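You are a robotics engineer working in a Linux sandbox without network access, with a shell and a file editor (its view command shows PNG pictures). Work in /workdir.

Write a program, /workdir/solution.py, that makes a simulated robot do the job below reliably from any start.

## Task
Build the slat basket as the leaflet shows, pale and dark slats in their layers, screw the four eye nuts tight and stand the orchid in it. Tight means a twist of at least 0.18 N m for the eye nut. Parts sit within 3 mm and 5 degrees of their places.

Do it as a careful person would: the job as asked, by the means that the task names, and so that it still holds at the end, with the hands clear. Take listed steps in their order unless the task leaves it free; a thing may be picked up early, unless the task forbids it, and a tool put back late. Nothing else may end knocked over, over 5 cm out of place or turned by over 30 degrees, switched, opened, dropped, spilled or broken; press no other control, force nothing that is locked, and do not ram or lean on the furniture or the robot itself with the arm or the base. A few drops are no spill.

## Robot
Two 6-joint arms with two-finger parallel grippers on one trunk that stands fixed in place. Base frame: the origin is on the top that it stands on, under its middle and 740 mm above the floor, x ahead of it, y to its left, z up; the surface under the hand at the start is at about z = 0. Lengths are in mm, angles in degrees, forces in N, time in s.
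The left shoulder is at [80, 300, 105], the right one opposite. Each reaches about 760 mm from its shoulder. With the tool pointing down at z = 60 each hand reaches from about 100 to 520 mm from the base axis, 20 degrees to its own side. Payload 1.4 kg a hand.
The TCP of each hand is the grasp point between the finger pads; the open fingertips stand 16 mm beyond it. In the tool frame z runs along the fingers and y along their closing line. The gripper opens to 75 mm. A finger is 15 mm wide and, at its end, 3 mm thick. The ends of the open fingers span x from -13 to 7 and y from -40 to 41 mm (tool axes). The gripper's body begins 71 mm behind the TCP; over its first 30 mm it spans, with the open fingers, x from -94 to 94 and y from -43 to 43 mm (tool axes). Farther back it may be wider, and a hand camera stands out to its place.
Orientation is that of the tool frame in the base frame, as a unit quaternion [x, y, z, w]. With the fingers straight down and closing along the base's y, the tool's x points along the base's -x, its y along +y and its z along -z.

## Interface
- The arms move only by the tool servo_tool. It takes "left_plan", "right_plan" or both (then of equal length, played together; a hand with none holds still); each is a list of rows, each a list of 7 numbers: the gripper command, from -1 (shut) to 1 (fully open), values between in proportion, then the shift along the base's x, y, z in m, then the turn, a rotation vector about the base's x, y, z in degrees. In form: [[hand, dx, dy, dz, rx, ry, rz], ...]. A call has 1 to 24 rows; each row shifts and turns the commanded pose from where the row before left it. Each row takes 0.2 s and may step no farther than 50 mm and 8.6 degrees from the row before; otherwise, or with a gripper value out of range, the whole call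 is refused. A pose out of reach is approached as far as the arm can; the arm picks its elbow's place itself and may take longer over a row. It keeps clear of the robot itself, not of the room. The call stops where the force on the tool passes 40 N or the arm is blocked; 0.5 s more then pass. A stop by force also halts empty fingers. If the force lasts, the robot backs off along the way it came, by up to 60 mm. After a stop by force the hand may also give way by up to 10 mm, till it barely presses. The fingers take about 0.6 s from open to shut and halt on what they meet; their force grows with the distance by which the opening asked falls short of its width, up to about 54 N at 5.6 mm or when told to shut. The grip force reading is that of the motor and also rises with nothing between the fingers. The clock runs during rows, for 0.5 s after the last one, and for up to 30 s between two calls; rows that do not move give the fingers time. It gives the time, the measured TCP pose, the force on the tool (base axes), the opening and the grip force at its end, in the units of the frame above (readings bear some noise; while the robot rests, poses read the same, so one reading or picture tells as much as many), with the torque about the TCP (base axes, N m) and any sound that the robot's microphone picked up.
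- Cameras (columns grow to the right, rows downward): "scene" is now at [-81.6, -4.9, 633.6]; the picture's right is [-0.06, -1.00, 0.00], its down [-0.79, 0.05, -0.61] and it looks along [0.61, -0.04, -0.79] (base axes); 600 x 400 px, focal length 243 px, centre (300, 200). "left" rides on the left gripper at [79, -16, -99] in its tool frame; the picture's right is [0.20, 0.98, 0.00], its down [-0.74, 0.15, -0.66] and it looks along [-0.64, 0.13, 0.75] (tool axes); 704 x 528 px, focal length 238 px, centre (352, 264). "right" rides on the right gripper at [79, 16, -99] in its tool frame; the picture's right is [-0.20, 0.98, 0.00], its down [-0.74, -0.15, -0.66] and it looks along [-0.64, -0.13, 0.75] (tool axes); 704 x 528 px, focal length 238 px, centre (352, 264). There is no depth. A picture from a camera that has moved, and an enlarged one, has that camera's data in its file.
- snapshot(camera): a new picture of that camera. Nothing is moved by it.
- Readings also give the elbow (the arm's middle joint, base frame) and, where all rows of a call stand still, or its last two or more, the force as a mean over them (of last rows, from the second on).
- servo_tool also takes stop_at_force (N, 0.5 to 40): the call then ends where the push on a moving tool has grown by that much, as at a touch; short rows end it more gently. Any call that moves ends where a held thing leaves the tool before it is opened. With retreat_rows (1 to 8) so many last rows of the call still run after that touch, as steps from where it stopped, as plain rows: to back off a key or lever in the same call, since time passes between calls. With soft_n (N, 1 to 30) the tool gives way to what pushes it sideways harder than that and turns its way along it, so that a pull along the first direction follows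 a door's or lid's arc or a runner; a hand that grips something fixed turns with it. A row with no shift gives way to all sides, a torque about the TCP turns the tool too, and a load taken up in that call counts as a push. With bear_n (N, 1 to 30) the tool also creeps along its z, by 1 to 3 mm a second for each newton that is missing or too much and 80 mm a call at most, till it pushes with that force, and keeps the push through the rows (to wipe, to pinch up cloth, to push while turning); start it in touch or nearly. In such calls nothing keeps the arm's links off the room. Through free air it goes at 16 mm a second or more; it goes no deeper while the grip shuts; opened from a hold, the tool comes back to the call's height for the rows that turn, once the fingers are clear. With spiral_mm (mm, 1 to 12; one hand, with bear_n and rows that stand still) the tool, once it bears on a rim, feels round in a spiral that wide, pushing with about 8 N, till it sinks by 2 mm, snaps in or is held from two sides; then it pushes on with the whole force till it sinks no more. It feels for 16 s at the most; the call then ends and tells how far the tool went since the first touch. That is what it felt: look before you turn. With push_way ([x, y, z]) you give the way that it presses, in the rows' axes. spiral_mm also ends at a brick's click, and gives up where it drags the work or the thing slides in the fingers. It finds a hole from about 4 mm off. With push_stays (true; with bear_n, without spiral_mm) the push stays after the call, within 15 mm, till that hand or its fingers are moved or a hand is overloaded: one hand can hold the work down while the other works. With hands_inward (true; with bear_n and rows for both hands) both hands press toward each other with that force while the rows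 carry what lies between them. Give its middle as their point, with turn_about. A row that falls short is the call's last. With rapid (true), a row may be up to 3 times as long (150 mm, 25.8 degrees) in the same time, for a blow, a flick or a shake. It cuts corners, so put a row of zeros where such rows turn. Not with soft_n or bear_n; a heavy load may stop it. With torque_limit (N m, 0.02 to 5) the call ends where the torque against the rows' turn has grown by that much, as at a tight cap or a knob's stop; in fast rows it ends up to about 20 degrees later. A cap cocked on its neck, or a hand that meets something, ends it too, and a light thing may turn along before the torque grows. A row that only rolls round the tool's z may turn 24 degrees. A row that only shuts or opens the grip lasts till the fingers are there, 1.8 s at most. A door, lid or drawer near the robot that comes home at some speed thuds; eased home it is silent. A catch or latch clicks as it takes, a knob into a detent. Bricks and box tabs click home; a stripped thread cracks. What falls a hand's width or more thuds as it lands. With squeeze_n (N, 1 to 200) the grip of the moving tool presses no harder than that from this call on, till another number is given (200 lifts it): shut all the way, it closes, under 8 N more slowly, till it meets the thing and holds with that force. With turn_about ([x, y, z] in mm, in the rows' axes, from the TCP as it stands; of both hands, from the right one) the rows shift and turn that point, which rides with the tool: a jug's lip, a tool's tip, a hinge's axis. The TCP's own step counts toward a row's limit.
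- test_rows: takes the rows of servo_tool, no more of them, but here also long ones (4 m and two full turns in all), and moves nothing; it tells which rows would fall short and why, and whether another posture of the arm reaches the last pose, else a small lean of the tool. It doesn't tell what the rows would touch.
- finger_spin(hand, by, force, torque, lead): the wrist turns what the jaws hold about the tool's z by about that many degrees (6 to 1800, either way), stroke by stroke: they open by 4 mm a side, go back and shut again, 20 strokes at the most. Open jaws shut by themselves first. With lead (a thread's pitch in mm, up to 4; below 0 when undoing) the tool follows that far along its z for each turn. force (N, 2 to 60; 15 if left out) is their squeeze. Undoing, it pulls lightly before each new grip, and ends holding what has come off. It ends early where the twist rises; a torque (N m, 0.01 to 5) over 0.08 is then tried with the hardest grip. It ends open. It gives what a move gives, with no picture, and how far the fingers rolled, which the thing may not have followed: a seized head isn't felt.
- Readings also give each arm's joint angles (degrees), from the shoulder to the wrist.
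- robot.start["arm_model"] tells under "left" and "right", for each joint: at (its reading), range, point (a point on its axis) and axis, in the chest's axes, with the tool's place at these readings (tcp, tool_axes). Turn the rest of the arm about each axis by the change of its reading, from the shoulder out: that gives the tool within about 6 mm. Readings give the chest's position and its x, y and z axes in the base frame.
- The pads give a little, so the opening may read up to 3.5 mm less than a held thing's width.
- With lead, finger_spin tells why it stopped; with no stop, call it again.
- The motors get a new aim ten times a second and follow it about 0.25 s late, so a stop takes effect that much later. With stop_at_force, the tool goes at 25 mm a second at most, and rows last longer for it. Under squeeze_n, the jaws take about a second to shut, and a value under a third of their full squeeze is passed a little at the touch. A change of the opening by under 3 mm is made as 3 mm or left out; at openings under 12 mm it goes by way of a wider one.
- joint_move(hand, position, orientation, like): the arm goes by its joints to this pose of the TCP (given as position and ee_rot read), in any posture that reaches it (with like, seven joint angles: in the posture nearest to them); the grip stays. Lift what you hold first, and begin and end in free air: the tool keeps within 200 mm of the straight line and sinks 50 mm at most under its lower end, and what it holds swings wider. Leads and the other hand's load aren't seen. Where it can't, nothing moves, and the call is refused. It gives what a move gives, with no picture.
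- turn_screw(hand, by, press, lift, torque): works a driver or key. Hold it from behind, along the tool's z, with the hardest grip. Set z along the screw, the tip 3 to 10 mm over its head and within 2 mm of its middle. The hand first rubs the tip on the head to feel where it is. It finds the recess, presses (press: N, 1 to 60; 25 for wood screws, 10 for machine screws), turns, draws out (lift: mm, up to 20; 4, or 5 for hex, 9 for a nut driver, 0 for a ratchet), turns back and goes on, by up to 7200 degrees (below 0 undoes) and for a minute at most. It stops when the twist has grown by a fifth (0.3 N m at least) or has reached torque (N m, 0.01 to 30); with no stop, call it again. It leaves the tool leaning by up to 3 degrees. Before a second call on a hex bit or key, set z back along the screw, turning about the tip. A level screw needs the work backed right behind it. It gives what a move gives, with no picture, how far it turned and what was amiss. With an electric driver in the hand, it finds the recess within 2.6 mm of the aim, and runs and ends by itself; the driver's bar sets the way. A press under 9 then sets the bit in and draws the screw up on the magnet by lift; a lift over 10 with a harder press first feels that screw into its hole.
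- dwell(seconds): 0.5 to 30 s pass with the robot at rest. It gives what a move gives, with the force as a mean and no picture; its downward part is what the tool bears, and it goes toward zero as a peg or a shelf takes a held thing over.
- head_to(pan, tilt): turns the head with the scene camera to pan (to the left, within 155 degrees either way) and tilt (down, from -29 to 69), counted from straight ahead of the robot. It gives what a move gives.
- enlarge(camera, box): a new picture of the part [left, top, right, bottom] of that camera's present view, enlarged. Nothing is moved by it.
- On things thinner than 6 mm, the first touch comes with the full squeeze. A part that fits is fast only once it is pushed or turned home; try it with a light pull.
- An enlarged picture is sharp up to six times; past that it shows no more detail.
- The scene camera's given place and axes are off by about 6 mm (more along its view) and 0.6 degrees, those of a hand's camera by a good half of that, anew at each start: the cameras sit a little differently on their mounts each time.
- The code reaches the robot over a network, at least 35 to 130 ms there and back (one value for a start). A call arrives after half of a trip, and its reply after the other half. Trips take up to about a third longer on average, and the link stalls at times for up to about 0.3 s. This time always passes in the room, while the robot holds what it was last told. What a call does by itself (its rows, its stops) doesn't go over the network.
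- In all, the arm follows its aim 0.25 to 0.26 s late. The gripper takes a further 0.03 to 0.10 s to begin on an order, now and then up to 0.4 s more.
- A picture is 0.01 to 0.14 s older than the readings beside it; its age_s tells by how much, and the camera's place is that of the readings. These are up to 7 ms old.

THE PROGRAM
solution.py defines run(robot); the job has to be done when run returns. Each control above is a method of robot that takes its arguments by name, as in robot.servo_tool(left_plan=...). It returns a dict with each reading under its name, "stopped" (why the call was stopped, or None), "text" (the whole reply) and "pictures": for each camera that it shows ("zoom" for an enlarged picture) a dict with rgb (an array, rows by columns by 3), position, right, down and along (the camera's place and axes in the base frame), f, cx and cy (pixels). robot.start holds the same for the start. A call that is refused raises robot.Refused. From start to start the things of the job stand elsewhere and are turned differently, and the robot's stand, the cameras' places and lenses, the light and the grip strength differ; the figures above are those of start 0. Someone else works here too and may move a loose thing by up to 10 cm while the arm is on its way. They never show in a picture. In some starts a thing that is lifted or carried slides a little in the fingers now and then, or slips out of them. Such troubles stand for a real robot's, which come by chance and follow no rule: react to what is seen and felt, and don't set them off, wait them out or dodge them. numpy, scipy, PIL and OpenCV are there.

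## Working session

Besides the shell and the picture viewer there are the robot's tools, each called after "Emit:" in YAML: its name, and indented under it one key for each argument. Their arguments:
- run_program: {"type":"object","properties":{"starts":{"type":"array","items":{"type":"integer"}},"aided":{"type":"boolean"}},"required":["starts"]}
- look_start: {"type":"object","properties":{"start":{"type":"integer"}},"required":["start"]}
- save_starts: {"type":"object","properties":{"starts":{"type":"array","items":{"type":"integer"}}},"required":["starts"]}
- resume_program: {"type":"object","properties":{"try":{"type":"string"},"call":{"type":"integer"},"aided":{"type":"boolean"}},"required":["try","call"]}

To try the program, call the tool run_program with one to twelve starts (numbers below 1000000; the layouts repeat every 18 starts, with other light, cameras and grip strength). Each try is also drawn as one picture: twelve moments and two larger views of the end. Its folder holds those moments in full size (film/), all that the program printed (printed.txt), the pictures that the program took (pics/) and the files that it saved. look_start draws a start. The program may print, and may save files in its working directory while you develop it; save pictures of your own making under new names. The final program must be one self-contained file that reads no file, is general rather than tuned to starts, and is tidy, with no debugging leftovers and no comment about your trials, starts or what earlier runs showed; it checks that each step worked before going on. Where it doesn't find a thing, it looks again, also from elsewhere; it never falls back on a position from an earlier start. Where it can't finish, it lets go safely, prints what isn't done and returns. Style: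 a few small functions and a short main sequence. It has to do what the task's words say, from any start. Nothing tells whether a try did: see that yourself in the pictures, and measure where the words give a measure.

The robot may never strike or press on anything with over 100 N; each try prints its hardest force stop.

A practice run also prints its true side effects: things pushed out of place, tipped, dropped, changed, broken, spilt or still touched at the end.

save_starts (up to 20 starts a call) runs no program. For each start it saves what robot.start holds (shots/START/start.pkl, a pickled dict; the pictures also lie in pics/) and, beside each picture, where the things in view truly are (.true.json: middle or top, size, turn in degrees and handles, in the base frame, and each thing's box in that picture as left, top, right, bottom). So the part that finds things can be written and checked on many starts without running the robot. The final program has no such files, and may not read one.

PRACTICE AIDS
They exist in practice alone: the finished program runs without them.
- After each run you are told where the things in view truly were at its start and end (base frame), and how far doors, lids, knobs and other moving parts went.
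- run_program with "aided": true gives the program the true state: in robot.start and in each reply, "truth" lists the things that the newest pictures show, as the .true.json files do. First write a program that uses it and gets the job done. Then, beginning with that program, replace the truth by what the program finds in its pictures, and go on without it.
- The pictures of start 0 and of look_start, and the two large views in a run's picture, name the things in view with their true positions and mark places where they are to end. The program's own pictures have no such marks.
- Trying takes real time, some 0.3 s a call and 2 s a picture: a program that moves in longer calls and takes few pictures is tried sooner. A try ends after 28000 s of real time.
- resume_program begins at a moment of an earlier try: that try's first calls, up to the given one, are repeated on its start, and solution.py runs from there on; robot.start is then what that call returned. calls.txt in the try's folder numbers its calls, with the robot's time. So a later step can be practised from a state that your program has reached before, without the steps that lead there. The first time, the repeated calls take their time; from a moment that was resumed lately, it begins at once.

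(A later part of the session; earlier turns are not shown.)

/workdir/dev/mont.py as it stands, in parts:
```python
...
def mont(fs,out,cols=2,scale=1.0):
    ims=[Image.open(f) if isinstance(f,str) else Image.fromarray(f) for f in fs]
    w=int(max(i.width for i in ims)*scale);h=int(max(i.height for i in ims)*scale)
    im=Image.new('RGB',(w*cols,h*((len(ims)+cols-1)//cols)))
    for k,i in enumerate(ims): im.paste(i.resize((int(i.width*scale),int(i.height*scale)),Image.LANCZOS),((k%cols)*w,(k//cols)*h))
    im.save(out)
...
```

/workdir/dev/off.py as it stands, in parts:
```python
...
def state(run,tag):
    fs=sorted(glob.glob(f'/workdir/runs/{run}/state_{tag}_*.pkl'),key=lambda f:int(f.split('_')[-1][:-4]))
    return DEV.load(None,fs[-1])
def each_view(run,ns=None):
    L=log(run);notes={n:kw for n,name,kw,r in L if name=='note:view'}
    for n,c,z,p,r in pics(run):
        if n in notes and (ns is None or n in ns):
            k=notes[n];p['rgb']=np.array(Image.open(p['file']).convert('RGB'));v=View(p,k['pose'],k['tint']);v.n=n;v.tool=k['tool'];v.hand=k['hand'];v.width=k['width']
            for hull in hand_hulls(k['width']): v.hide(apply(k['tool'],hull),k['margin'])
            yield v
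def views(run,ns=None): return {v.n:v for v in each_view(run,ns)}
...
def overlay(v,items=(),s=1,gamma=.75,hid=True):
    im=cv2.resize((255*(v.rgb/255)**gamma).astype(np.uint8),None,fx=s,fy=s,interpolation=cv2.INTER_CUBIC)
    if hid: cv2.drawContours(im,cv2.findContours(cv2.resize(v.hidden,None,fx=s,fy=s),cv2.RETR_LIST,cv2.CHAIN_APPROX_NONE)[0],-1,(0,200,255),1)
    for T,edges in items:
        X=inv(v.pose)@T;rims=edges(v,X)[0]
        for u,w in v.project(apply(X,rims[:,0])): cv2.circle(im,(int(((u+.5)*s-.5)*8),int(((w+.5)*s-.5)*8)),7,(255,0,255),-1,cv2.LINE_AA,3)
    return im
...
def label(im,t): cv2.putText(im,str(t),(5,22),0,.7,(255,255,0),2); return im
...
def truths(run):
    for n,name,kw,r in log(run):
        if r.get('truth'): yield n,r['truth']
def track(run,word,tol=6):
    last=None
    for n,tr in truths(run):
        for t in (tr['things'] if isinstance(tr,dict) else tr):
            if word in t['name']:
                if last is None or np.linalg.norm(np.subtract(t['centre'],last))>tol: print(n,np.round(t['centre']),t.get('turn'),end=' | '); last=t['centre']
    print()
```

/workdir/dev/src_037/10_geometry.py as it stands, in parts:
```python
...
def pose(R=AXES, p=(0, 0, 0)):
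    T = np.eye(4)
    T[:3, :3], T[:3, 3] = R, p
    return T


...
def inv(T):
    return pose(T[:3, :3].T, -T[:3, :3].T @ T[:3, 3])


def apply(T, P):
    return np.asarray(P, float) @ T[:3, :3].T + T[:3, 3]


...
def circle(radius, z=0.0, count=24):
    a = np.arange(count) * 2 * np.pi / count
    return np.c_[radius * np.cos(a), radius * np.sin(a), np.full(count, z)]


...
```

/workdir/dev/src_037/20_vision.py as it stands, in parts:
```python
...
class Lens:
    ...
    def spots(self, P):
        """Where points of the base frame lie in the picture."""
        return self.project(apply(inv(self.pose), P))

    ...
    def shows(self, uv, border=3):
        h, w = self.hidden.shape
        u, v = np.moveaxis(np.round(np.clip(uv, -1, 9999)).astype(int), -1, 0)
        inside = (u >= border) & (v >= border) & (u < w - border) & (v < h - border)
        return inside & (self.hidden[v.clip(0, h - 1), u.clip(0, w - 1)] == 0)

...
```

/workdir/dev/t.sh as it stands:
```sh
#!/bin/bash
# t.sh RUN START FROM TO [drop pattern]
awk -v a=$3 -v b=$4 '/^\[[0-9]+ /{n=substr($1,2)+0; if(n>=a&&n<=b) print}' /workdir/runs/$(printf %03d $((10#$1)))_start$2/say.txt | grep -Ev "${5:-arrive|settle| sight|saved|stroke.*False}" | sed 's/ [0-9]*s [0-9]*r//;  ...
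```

View /workdir/pics/a.png

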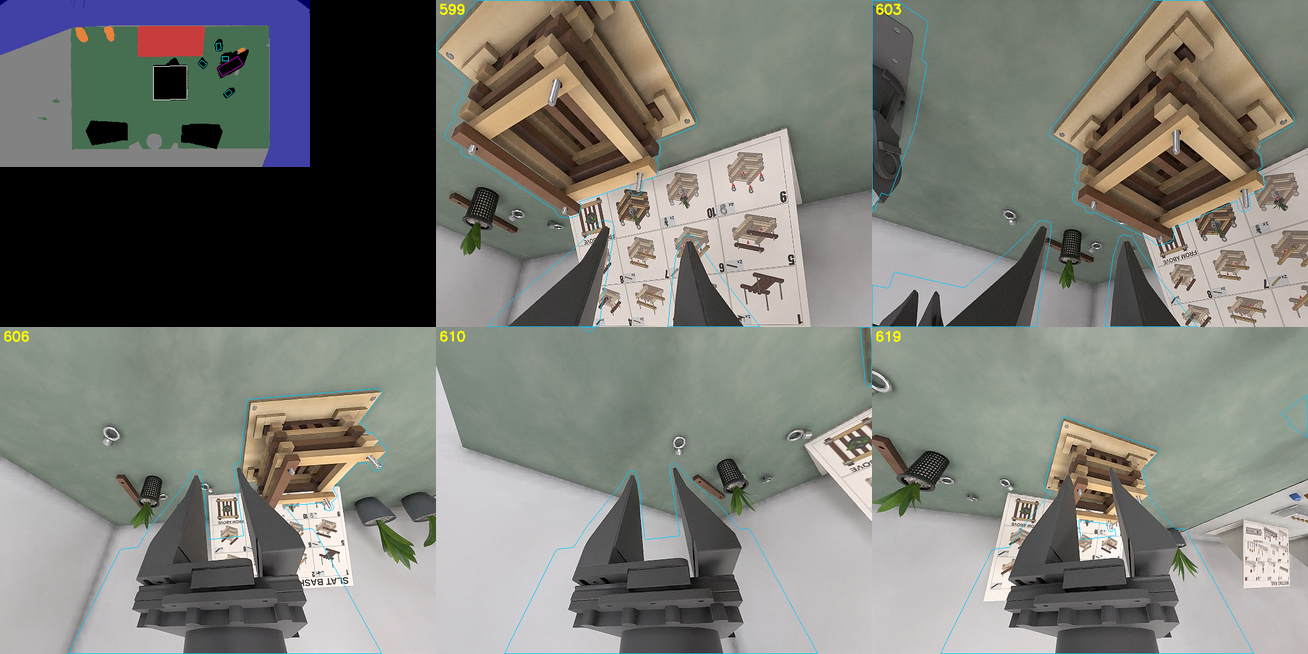

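```bash
cd /workdir/dev; cat > /tmp/a.py <<'E'
import sys; sys.path.insert(0,'/workdir/dev'); from off import *
run='037_start71'; ims=[]
s=state(run,'0')
c=[]
for v in each_view(run,set(range(0,140))|set(range(880,1160))):
    uv=v.spots(np.array([[0,0,0],[-20,0,120.]]))
    if v.shows(uv,30).all() and apply(inv(v.pose),[0,0,0])[2]>50: c.append(v)
print([v.n for v in c])
for v in c[::max(1,len(c)//4)][:4]:
    im=overlay(v,hid=False)
    for P,col in ((circle(50,0,40),(255,0,255)),(np.linspace([0,0,0],[0,0,400],9),(255,255,0)),(np.linspace([-80,0,0],[-80,0,400],9),(0,255,255))):
        P=P[apply(inv(v.pose),P)[:,2]>20]
        for u in v.spots(P): cv2.circle(im,tuple(np.int32(u).tolist()),2,col,-1)
    ims.append(label(im,v.n))
mont(ims,'/workdir/pics/a.png',2,.8)
E
python3 /tmp/a.py
```

```text
[109, 138, 882, 888, 920, 949, 955, 957, 988, 1017, 1048, 1077, 1115, 1144]
```

View /workdir/pics/a.png

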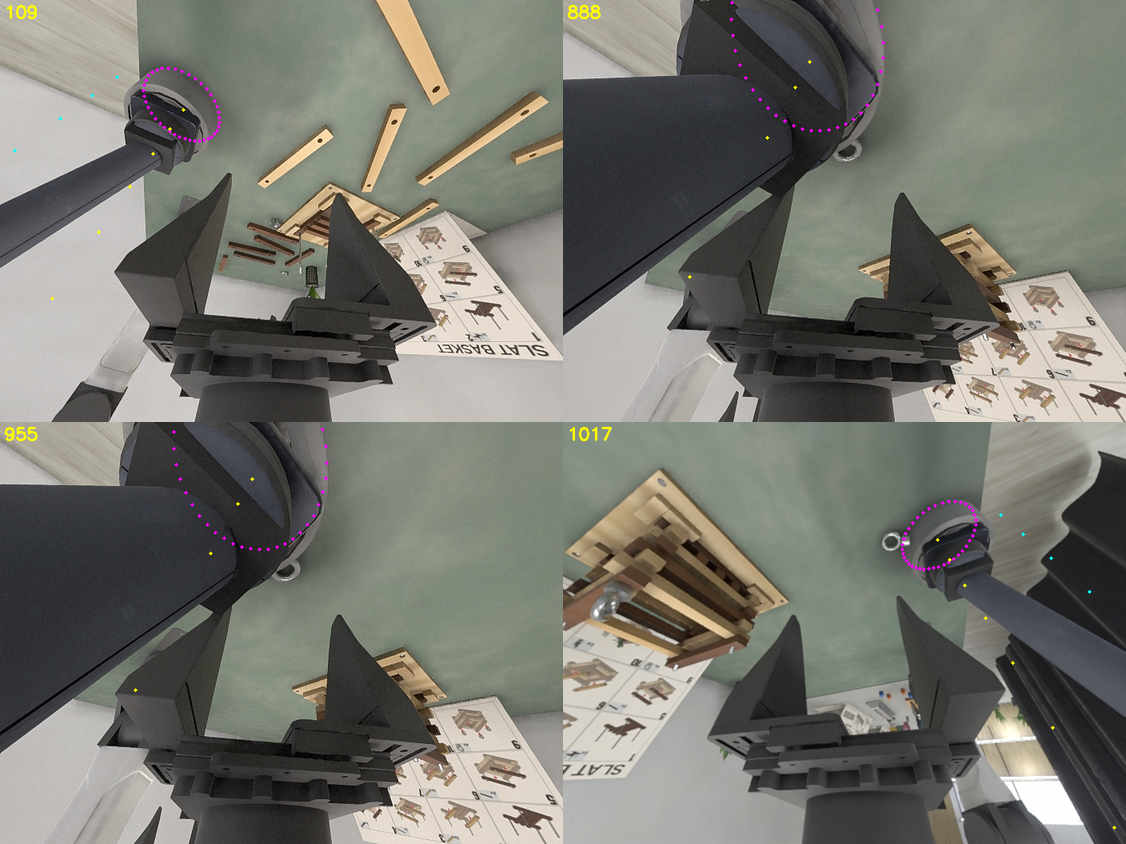

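```bash
cd /workdir/dev; cat > /tmp/a.py <<'E'
import sys; sys.path.insert(0,'/workdir/dev'); from off import *
run='037_start57'
def L(s): return [(t.pose[:2,3].round().tolist(),round(float(t.score),2),t.failures) for t in s.things if 'pale' in t.kind.name]
print(L(state(run,'8')),L(state(run,'9')))
track(run,'xxxx')
for n,tr in truths(run):
    if n in (542,544,548,574,577,589): print(n,[(t['centre'],t['yaw'],t['tilt']) for t in tr if t['name']=='pale slat' and t['centre'][2]<20])
V=views(run,[542,544,546,548,549]); mont([label(overlay(V[n]),n) for n in sorted(V)],'/workdir/pics/a.png',2,.7)
E
python3 /tmp/a.py;  W=190 ./t.sh 37 57 546 556 'saved|arrive|settle'
```

```text
[([253.0, 261.0], 0.96, np.int64(0)), ([514.0, -29.0], 0.95, np.int64(0)), ([309.0, 38.0], 0.95, np.float64(0.5)), ([250.0, -38.0], 0.87, 0)] [([253.0, 261.0], 0.96, np.int64(0)), ([519.0, -31.0], 0.95, np.float64(0.5))]

542 [([316.0, 41.0, 7.0], -1.0, 0), ([253.0, -34.0, 9.0], 45.0, 90), ([256.0, 265.0, 7.0], 176.0, 0), ([519.0, -30.0, 7.0], -91.0, 0)]
544 [([316.0, 41.0, 7.0], -1.0, 0), ([253.0, -34.0, 9.0], 45.0, 90), ([256.0, 265.0, 7.0], 176.0, 0), ([519.0, -30.0, 7.0], -91.0, 0)]
548 [([316.0, 41.0, 7.0], -1.0, 0), ([253.0, -34.0, 9.0], 45.0, 90), ([256.0, 265.0, 7.0], 176.0, 0), ([519.0, -30.0, 7.0], -91.0, 0)]
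574 [([250.0, -36.0, 9.0], 45.0, 90), ([256.0, 265.0, 7.0], 176.0, 0), ([519.0, -30.0, 7.0], -91.0, 0)]
577 [([250.0, -36.0, 9.0], 45.0, 90), ([256.0, 265.0, 7.0], 176.0, 0), ([519.0, -30.0, 7.0], -91.0, 0)]
589 [([257.0, -46.0, 9.0], 40.0, 91), ([519.0, -30.0, 7.0], -91.0, 0)]
[546]   seen [('pale slat', [519.0, -31.0], 0.83), ('pale slat', [317.0, 37.0], 0.41)]
[546]  confirm True 0.95 [ 5.5  -1.71 -1.5 ] 6.29
[546] move pale slat right 1.14 [314.72  39.72] [ 376.85 -267.18   84.8 ] [-1.17 13.73] 25.89 17.2 True
[549]   seen [('pale slat', [314.0, 42.0], 0.82)]
[549]  confirm True 0.95 [-0.77  2.29 -1.45] 6.55
[555]  pick right [-0.01  0.55  0.6 ] 16.8
```

View /workdir/pics/a.png

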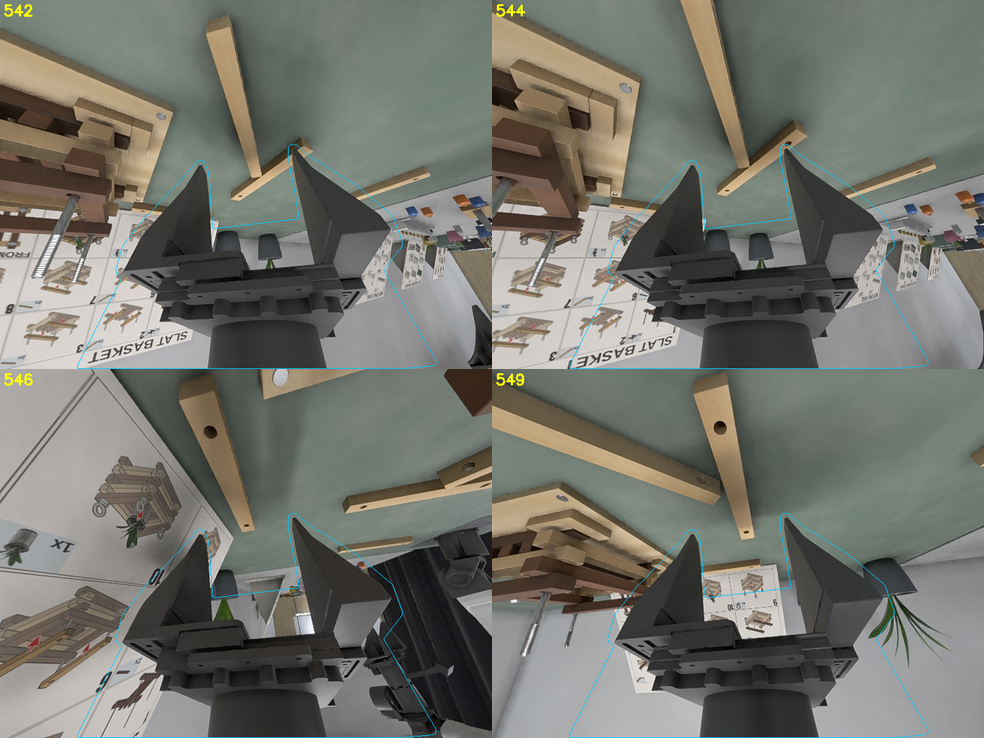

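```bash
cd /workdir/dev; wc -l src/*.py; cat src/10_geometry.py src/40_arm.py
```

```text
   212 src/10_geometry.py
   244 src/20_vision.py
   301 src/30_things.py
   293 src/40_arm.py
   223 src/50_site.py
   128 src/60_survey.py
   395 src/70_handling.py
    80 src/80_basket.py
   129 src/82_nuts.py
    26 src/85_orchid.py
   101 src/90_main.py
  2132 total
"""Builds the slat basket, screws its eye nuts tight and stands the orchid in it.

Lengths are in mm. Poses are 4 x 4 matrices, in the base frame unless told otherwise.
"""
import copy
import itertools

import cv2
import numpy as np
from scipy.spatial.transform import Rotation as Rot


class Mishap(Exception):
    """A step that did not work."""


# ---------------------------------------------------------------- geometry

AXES, DEG = np.eye(3), np.pi / 180


def rx(a):
    c, s = np.cos(a), np.sin(a)
    return np.array([[1, 0, 0], [0, c, -s], [0, s, c]])


def ry(a):
    c, s = np.cos(a), np.sin(a)
    return np.array([[c, 0, s], [0, 1, 0], [-s, 0, c]])


def rz(a):
    c, s = np.cos(a), np.sin(a)
    return np.array([[c, -s, 0], [s, c, 0], [0, 0, 1]])


def pose(R=AXES, p=(0, 0, 0)):
    T = np.eye(4)
    T[:3, :3], T[:3, 3] = R, p
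    return T


def shift(x=0.0, y=0.0, z=0.0):
    return pose(p=(x, y, z))


def level(x, y, z, yaw):
    return pose(rz(yaw), (x, y, z))


def inv(T):
    return pose(T[:3, :3].T, -T[:3, :3].T @ T[:3, 3])


def apply(T, P):
    return np.asarray(P, float) @ T[:3, :3].T + T[:3, 3]


def nudge(d):
    """The pose of a shift d[:3] and a rotation vector d[3:]."""
    return pose(Rot.from_rotvec(d[3:]).as_matrix(), d[:3])


def twist(T):
    return np.r_[T[:3, 3], Rot.from_matrix(T[:3, :3]).as_rotvec()]


def heading(T):
    return np.arctan2(T[1, 0], T[0, 0])


def apart(A, B):
    return np.linalg.norm(A[:3, 3] - B[:3, 3])


def turned(A, B):
    return np.linalg.norm(twist(inv(A) @ B)[3:])


def between(A, B, share):
    """The pose at this share of the straight way from A to B."""
    return A @ nudge(share * twist(inv(A) @ B))


def unit(v):
    return v / (np.linalg.norm(v, axis=-1, keepdims=True) + 1e-9)


def grid(*ranges):
    return np.array(list(itertools.product(*ranges)), float)


def circle(radius, z=0.0, count=24):
    a = np.arange(count) * 2 * np.pi / count
    return np.c_[radius * np.cos(a), radius * np.sin(a), np.full(count, z)]


def corners(box):
    """The corners of a box given as middle and half size."""
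    return box[:3] + box[3:6] * grid(*3 * [(-1, 1)])


def spread(mm, degrees):
    """The information of a pose that is known this well along and about each axis."""
    return np.diag(np.r_[np.ones(3) * mm, np.ones(3) * degrees * DEG] ** -2.0)


# ---------------------------------------------------------------- the arms' build

SIDE = {"left": 1.0, "right": -1.0}
FOOT = {hand: np.array([60.0, 300.0 * side, 105.0]) for hand, side in SIDE.items()}
UPPER, FORE, WRIST, HAND, CRANK, FORE_BEND = 264.0, 252.3, 74.0, 166.3, 44.0, 13.76 * DEG
LOW = np.array([-148.0, -88.0, 2.0, -88.0, 2.0, -118.0]) * DEG
HIGH = np.array([173.0, 118.0, 175.0, 88.0, 178.0, 118.0]) * DEG
OPEN, TIP, LENS = 75.0, 16.0, {hand: [79, -16 * side, -101] for hand, side in SIDE.items()}
FINGER = np.array([[16, -4, 6.5, 3], [6, -12.5, 7, 5], [-12, -25, 7.5, 11], [-39, -45, 8, 22], [-58, -85, 8, 27],
                   [-70, -85, 8, 23]])  # cuts through a finger: z, least x, most x, thickness
PALM = np.array([[-37, 0, -82, 57, 43, 19], [-44, 0, -115, 33, 33, 14]], float)


def chain(hand, q):
    """The places and axes of the six joints, and the tool's pose, at the joint angles q."""
    s, R = SIDE[hand], rz(-SIDE[hand] * q[0])
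    shoulder = FOOT[hand] + 20.0 * R[:, 0]
    elbow = shoulder + UPPER * (R @ ry(q[1]))[:, 2]
    wrist = elbow + FORE * (R @ ry(q[1] + q[2] - FORE_BEND))[:, 2]
    W = R @ ry(q[1] + q[2] + q[3])
    H = W @ rx(-s * (q[4] - np.pi / 2)) @ rz(-s * q[5])
    knuckle = wrist + WRIST * W[:, 2]
    places = np.array([FOOT[hand], shoulder, elbow, wrist, knuckle, knuckle])
    axes = np.array([-s * AXES[2], R[:, 1], R[:, 1], R[:, 1], -s * W[:, 0], -s * H[:, 2]])
    return places, axes, pose(H, knuckle + H @ [CRANK, 0, HAND])


def fk(hand, q):
    return chain(hand, q)[2]


def ik(hand, T):
    """The joint angles for a tool pose; beyond the links' length the elbow comes out straight."""
    s = SIDE[hand]
    knuckle = T[:3, 3] - T[:3, :3] @ [CRANK, 0, HAND] - FOOT[hand]
    azimuth = np.arctan2(knuckle[1], knuckle[0])
    R = rz(-azimuth) @ T[:3, :3]
    pitch = np.arctan2(R[0, 2], R[2, 2]) % (2 * np.pi)
    r, z = np.hypot(*knuckle[:2]) - 20.0 - WRIST * np.sin(pitch), knuckle[2] - WRIST * np.cos(pitch)
    bend = np.arccos(np.clip((r * r + z * z - UPPER ** 2 - FORE ** 2) / (2 * UPPER * FORE), -1, 1))
    lift = np.arctan2(r, z) - np.arctan2(FORE * np.sin(bend), UPPER + FORE * np.cos(bend))
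    return np.array([-s * azimuth, lift, bend + FORE_BEND, pitch - lift - bend - FORE_BEND,
                     np.pi / 2 + s * np.arcsin(np.clip(R[1, 2], -1, 1)), -s * np.arctan2(R[1, 0], R[1, 1])])


def leeway(q):
    """Degrees left to the nearest joint limit or to a nearly straight elbow."""
    return min((q - LOW).min(), (HIGH - q).min(), q[2] - FORE_BEND - 0.25) / DEG


def camera_gap(hand, q):
    """How far the hand's camera and flank are from where the robot keeps them off its own upper arm."""
    places, _, T = chain(hand, q)
    points = apply(T, [LENS[hand], [20, 80 * SIDE[hand], -180]])
    return np.linalg.norm(np.linspace(places[1], places[2], 12)[:, None] - points, axis=-1).min() - 80


def weight_torques(hand, q):
    """What the links' weight puts on each joint, in N m."""
    places, axes, T = chain(hand, q)
    middles = np.array([places[1:3].mean(0), places[2:4].mean(0), places[3], places[4], apply(T, [-35, 0, -95])])
    borne = np.array([1.4, 1.0, 0.4, 0.4, 0.7]) * (np.arange(6)[:, None] <= [1, 2, 2, 3, 5])
    lever = borne @ middles - borne.sum(1, keepdims=True) * places
    return -9.81e-3 * (axes[:, 0] * lever[:, 1] - axes[:, 1] * lever[:, 0])


def pointing(yaw, tilt, lean=0.0):
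    """The tool's axes with the fingers tilted from straight down toward this yaw (degrees)."""
    return rz(yaw * DEG) @ ry((180 - tilt) * DEG) @ rx(lean * DEG)


def finger_cut(z, count):
    """Points round the cut at z through the finger on the +y side, with shut jaws."""
    least, most, thick = (np.interp(-z, -FINGER[:, 0], FINGER[:, k]) for k in (1, 2, 3))
    return grid(np.linspace(least, most, count), (0, thick), [z])


def both_fingers(points, opening):
    one = points + np.eye(points.shape[1])[1] * opening / 2
    return one, one * (1 - 2 * np.eye(points.shape[1])[1])


def hand_hulls(opening):
    """The gripper as convex parts in the tool's frame."""
    parts = [np.r_[finger_cut(a, 2), finger_cut(b, 2)] for a, b in zip(FINGER[:, 0], FINGER[1:, 0])]
    return [f for part in parts for f in both_fingers(part, opening)] + [corners(box) for box in PALM]


def balls(points, radius):
    return np.c_[points, np.full(len(points), radius)]


FINGER_BALLS = balls(np.concatenate([finger_cut(z, 3 + int(16 - z) // 9) for z in (16, 12, 7, 1, *range(-6, -71, -8))]), 0)
PALM_BALLS = np.r_[balls(grid(np.linspace(-86, 6, 8), np.linspace(-35, 35, 6), (-79, -93)), 9),
                   balls(grid([-44], [0], (-115, -140, -165)), 36)]


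def hand_balls(hand, opening):
    """The gripper, its camera and the camera's boom as balls in the tool's frame."""
    boom = np.linspace([-14, 0, -125], LENS[hand], 12)
    return np.r_[(*both_fingers(FINGER_BALLS, opening), PALM_BALLS, balls(boom, 8), balls(boom[-1:], 17))]


def link_balls(places):
    return balls(np.concatenate([np.linspace(a, b, 6) for a, b in zip(places[1:4], places[2:5])]), 48)


# ---------------------------------------------------------------- an arm

APEX = np.array([6.0, 1.5, TIP])  # the fingertip's corner that the hand's camera sees foremost
JOINTS, STAND, CAMERA = slice(0, 18), slice(18, 24), slice(24, 30)
USUAL_ERRORS = np.r_[np.zeros(6), 0, 0.08, 0.08, 0.55, 1.5, 0, 0, 0, 0, 0.15, 0, 0, np.zeros(12)]
ERROR_RANGES = np.r_[0.7, 1.2, 1.2, 4, 3, 4,  # the joints' offsets
                     0.01, 0.06, 0.1, 0.3, 0.6, 0.01,  # their sag for each N m
                     0.01, 0.1, 0.01, 0.2, 0.1, 0.05,  # their play toward the load
                     20, 6, 4, DEG, DEG, 1e-4,  # the foot's shift and lean
                     2.5, 2.5, 5, 0.35 * DEG, 0.35 * DEG, 0.35 * DEG]  # the camera's place on the hand
JOINT_PLAY = np.array([0.15, 0.06, 0.06, 0.08, 0.1, 0.1]) * DEG
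RUN_UP = np.array([1.2, 0, 0, 0, 1.5, 1.5]) * DEG
PARKED = np.array([0, -15, 94, 81, 90, 0]) * DEG


class Arm:
    """One arm. Its motors' readings are off by errors that are learnt from pictures.

    Methods take and give true poses. As the motors read poses, sent is their command, and aim is where
    it is expected to take them against friction."""

    def __init__(self, robot, hand):
        self.robot, self.hand, self.reply = robot, hand, robot.start
        self.picture = robot.start["pictures"][hand]
        self.tint, self.mount = table_hue(self.picture["rgb"]), inv(self.read()) @ given_pose(self.picture)
        self.expected, self.certainty = USUAL_ERRORS.copy(), np.diag(ERROR_RANGES ** -2.0)
        self.aim = self.sent = self.read()
        self.opening, self.mask_margin, self.parked = OPEN, 7.0, PARKED
        self.held, self.held_width = None, 0.0  # the kind of the thing in the hand with its pose there, and its width
        self.set_errors(USUAL_ERRORS)

    def set_errors(self, errors):
        self.errors, self.foot = errors, FOOT[self.hand] + errors[STAND][:3]
        self.stand = shift(*FOOT[self.hand]) @ nudge(errors[STAND]) @ shift(*-FOOT[self.hand])
        self.camera = self.mount @ nudge(errors[CAMERA])

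    def value(self, name):
        return np.array(self.reply[f"{self.hand}_{name}"], float)

    def read(self):
        return pose(Rot.from_quat(self.value("ee_rot")).as_matrix(), self.value("position"))

    def error_terms(self, q):
        load = weight_torques(self.hand, q + DEG * self.errors[:6])
        return DEG * np.c_[np.eye(6), np.diag(load), np.diag(np.tanh(load / 0.05))]

    def true_joints(self, q):
        return q + self.error_terms(q) @ self.errors[JOINTS]

    def motor_joints(self, true):
        q = true - DEG * self.errors[:6]
        for _ in range(2):
            q = q + true - self.true_joints(q)
        return q

    def chain(self, q):
        places, axes, T = chain(self.hand, q)
        return apply(self.stand, places), axes @ self.stand[:3, :3].T, self.stand @ T

    def fk(self, q):
        return self.stand @ fk(self.hand, q)

    def ik(self, T):
        return ik(self.hand, inv(self.stand) @ T)

    def joints(self):
        return self.true_joints(ik(self.hand, self.read()))

    def where(self):
        return self.fk(self.joints())

    def leeway(self, q):
        return min(leeway(q), leeway(q - DEG * self.errors[:6]))

    def camera_gap(self, q):
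        return camera_gap(self.hand, q - DEG * self.errors[:6]) if q[2] > 110 * DEG else np.inf

    def lens(self, T, opening):
        """What the hand's camera would see from this tool pose."""
        lens = Lens(self.picture, T @ self.camera)
        for hull in hand_hulls(opening):
            lens.hide(apply(T, hull))
        return lens

    def zoom_box(self, T, points, margin):
        """The part of the picture that holds these points, with a margin in pixels."""
        h, w = self.picture["rgb"].shape[:2]
        uv = Lens(self.picture, T @ self.camera).spots(points).clip(0, [w, h])
        low, high = uv.min(0) - margin, uv.max(0) + margin
        size = np.array([4, 3]) * int(np.clip(max((high - low) / [4, 3]), w / 24 + 1, w / 4))
        corner = np.clip((low + high - size) / 2, 0, [w, h] - size).astype(int)
        return [*corner.tolist(), *(corner + size).tolist()]

    def shoot(self, box=None):
        if box is None:
            return self.robot.snapshot(camera=self.hand)["pictures"][self.hand]
        return self.robot.enlarge(camera=self.hand, box=box)["pictures"]["zoom"]

    def look(self, points=None, margin=12):
        """A view from the hand's camera, enlarged to these points if any are given, with the hand left out."""
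        T = self.where()
        view = View(self.shoot(None if points is None else self.zoom_box(T, points, margin)),
                    T @ self.camera, self.tint)
        for hull in hand_hulls(self.value("width")):
            view.hide(apply(T, hull), self.mask_margin)
        DEV.view(self, view)  #DBG
        return view

    def rows_to(self, T):
        """The rows that take the aim to a pose, as few as may be."""
        start, grip = self.aim, float(np.clip(2 * self.opening / OPEN - 1, -1, 1))
        count = int(max(apart(start, T) / 48, turned(start, T) / (8.4 * DEG))) + 1
        for goal in (between(start, T, (k + 1) / count) for k in range(count)):
            step = np.round(goal[:3, 3] - self.aim[:3, 3], 1)
            turn = np.round(Rot.from_matrix(goal[:3, :3] @ self.aim[:3, :3].T).as_rotvec(degrees=True), 2)
            self.aim, self.sent = (pose(Rot.from_rotvec(turn * DEG).as_matrix() @ X[:3, :3], X[:3, 3] + step)
                                   for X in (self.aim, self.sent))
            yield [grip, *(step / 1000).tolist(), *turn.tolist()]

    def play(self, joints, **options):
        """Send the motors through these joint angles, a row each. Gives the reason of a stop, if any."""
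        rows = (row for q in joints for row in self.rows_to(fk(self.hand, q)))
        while some := list(itertools.islice(rows, 24)):
            self.reply = self.robot.servo_tool(**{self.hand + "_plan": some}, **options)
            if self.reply["stopped"] or "out of reach" in self.reply["text"]:
                self.aim = self.sent = self.read()
                say("stop", self.hand, self.reply["stopped"] or [l for l in self.reply["text"].split("\n") if "out of reach" in l])  #DBG
                return self.reply["stopped"] or "its way is out of reach"
            if "leant" in self.reply["text"]: say("LEANT", [l for l in self.reply["text"].split("\n") if "leant" in l])  #DBG
        return None

    def make_up(self, share):
        """From now on send the motors farther by this share of what they lag behind."""
        if apart(self.sent, self.read()) > 16:
            raise Mishap(f"the {self.hand} arm is held up")
        self.aim = between(self.aim, self.read(), share)

    def start_afresh(self):
        """In free air: stop making up for any lag, and notice where the robot has cut the command short."""
        if apart(self.sent, self.read()) > 10 or turned(self.sent, self.read()) > 3 * DEG:
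            say("RESYNC", apart(self.sent, self.read()), turned(self.sent, self.read()) / DEG)  #DBG
            self.sent = self.read()
        self.aim = self.sent

    def paced(self, waypoints, steps):
        """Motor joint angles along true waypoints, the tool going so many mm a row (and turning to match)."""
        joints = np.array([ik(self.hand, self.aim)] + [self.motor_joints(q) for q in waypoints])
        poses = [fk(self.hand, q) for q in joints]
        rows = [max(apart(A, B), 300 * turned(A, B), 150 * np.abs(a - b).max()) / step + 1e-6
                for A, B, a, b, step in zip(poses, poses[1:], joints, joints[1:], np.resize(steps, len(waypoints)))]
        clock = np.r_[0, np.cumsum(rows)]
        ticks = np.linspace(0, clock[-1], int(clock[-1]) + 2)[1:]
        return list(np.array([np.interp(ticks, clock, column) for column in joints.T]).T)

    def follow(self, waypoints, steps, **options):
        joints = self.paced(waypoints, steps)
        stop = self.play(joints + joints[-1:], **options)
        if stop:
            raise Mishap(f"the {self.hand} arm was stopped: {stop}")
        if self.has_lost_load():
            raise Mishap(f"the {self.held[0].name} slipped out of the hand")

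    def has_lost_load(self):
        return self.held and self.value("width") < min(self.held_width - 3, 0.6 * self.held_width)

    def line_to(self, T):
        start = self.fk(self.true_joints(ik(self.hand, self.aim)))
        return [self.ik(between(start, T, share)) for share in np.linspace(0, 1, 9)[1:]]

    def straight(self, T, step=10.0, **options):
        self.follow(self.line_to(T), step, **options)

    def set_jaws(self, opening, rows=3):
        self.opening = opening
        self.play([ik(self.hand, self.aim)] * rows)
        return float(self.value("width"))

    def settle(self, T, step, within):
        """Go straight to T, and send the motors farther where the tool is left behind."""
        self.straight(T, step)
        for _ in range(2):
            say("  settle", self.where()[:3, 3] - T[:3, 3], self.value("contact_force"))  #DBG
            if apart(self.where(), T) > within:
                self.make_up(0.8)
                self.straight(T, 2.0)

    def arrive(self, T, within, marks=((0, 0, 0),), tries=4):
        """Come down to T with each joint turning the same way every time, and make up for what friction holds back,
        till these points of the tool's frame stand over their places."""
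        for _ in range(tries):
            self.follow([self.ik(shift(z=10) @ T) + RUN_UP, self.ik(shift(z=3) @ T), self.ik(T)], [8, 4, 2])
            off = np.linalg.norm((apply(self.where(), marks) - apply(T, marks)) * [1, 1, 0.35], axis=1).max()
            say("  arrive", off, (apply(self.where(), marks) - apply(T, marks)).ravel())  #DBG
            self.make_up(np.clip(off / 3, 0.4, 0.9))
            if off < within:
                break


# ---------------------------------------------------------------- calibration

def twists_of(places, axes, B):
    """The motions, in the frame B, of a unit turn about each of these axes, as columns."""
    places, axes = apply(inv(B), places), axes @ B[:3, :3]
    return np.c_[np.cross(places, axes), axes].T


def motions_of(T, B):
    """The motions, in the frame B, of unit shifts along and turns about the axes of T, as columns."""
    turns = twists_of(np.tile(T[:3, 3], (3, 1)), T[:3, :3].T, B)
    return np.c_[np.r_[turns[3:], np.zeros((3, 3))], turns]


def pose_doubt(arm, q, B):
    """The covariance, in the frame B, that the joints' play gives to what the hand's camera sees."""
    J = twists_of(*arm.chain(q)[:2], B) * JOINT_PLAY
    return J @ J.T + np.linalg.inv(spread(0.25, 0.04))


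class Calibration:
    """Finds the arms' errors and the jig's pose that agree best with all sightings of the jig."""

    def __init__(self, arms):
        self.arms, self.sights, self.jig = arms, [], None

    def add(self, arm, fit, rounds=2):
        if self.jig is None:
            self.jig = level(*fit.pose[:2, 3], 0, heading(fit.pose))
        doubt = np.linalg.inv(fit.gained + spread(30, 10)) + pose_doubt(arm, arm.joints(), fit.pose)
        self.sights.append((arm, ik(arm.hand, arm.read()), fit.seen, np.linalg.inv(doubt)))
        for _ in range(rounds):
            self.improve()

    def residual(self, arm, q, seen):
        """How far the jig should lie from where it was seen, and how that changes with the arm's errors."""
        places, axes, T = arm.chain(arm.true_joints(q))
        camera = T @ arm.camera
        J = np.c_[twists_of(places, axes, self.jig) @ arm.error_terms(q),
                  motions_of(shift(*arm.foot), self.jig), motions_of(camera, self.jig)]
        return twist(inv(camera @ seen) @ self.jig), -J

    def improve(self):
        own = {arm: slice(3 + 30 * k, 33 + 30 * k) for k, arm in enumerate(self.arms)}
        H, g = 1e-9 * np.eye(63), np.zeros(63)
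        for arm in self.arms:
            H[own[arm], own[arm]], g[own[arm]] = arm.certainty, arm.certainty @ (arm.expected - arm.errors)
        for arm, q, seen, weight in self.sights:
            J = np.c_[np.eye(6)[:, [0, 1, 5]], np.zeros((6, 60))]
            miss, J[:, own[arm]] = self.residual(arm, q, seen)
            weight = weight / np.sqrt(1 + miss @ weight @ miss / 30)
            H, g = H + J.T @ weight @ J, g - J.T @ weight @ miss
        step = np.linalg.solve(H, g)
        self.jig = self.jig @ level(step[0], step[1], 0, step[2])
        for arm in self.arms:
            arm.set_errors(arm.errors + step[own[arm]])


def fingertips(arm):
    return np.concatenate(both_fingers(APEX[None], arm.value("width")))


def apex_pixel(bright, expected, way):
    """The foremost point of the dark finger that points this way near the expected pixel."""
    uv = np.dstack(np.meshgrid(np.arange(bright.shape[1]), np.arange(bright.shape[0])))
    near, ahead = np.linalg.norm(uv - expected, axis=-1) < 0.13 * bright.shape[1], (uv - expected) @ way
    finger, behind = np.percentile(bright[near & (ahead < 0)], 4), np.median(bright[near])
    _, labels, stats, _ = cv2.connectedComponentsWithStats((near & (bright < 0.6 * finger + 0.4 * behind)).astype(np.uint8))
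    dark = labels == 1 + stats[1:, cv2.CC_STAT_AREA].argmax()
    tip = uv[dark & (ahead > ahead[dark].max() - 2.5)].mean(0)
    return tip + way * (ahead[dark].max() - (tip - expected) @ way + 0.5)


def learn_fingertips(arm, pictures):
    """Correct the camera's place on the hand by the fingertips, the one thing that is dark in all these pictures."""
    bright = cv2.GaussianBlur(np.sort([p["rgb"].max(-1) for p in pictures], axis=0)[-2].astype(np.float32), (0, 0), 1)
    tips = fingertips(arm)

    def spots(error, points=tips):
        return Lens(pictures[0], arm.mount @ nudge(error)).spots(points)

    error = arm.errors[CAMERA]
    ways = unit(spots(error) - spots(error, tips * [0, 1.1, 0]))
    found = np.array([apex_pixel(bright, spot, way) for spot, way in zip(spots(error), ways)])
    DEV.tips(arm, bright, found)  #DBG
    J = np.array([(spots(error + 1e-4 * e) - spots(error)).ravel() / 1e-4 for e in np.eye(6)]).T
    miss, noise = (found - spots(error)).ravel() + J @ error, 0.6 * pictures[0]["f"] / 800
    weight = np.linalg.inv(noise ** 2 * np.eye(4) + 0.3 ** 2 * J[:, :3] @ J[:, :3].T)
    certainty = arm.certainty[CAMERA, CAMERA] + J.T @ weight @ J
    estimate = np.linalg.solve(certainty, J.T @ weight @ miss)
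    if (miss - J @ estimate) @ weight @ miss < 40:
        arm.expected[CAMERA], arm.certainty[CAMERA, CAMERA], arm.mask_margin = estimate, certainty, 1.5
    say("tips", arm.hand, error[:3], estimate[:3], (miss - J @ estimate) @ weight @ miss)  #DBG
```

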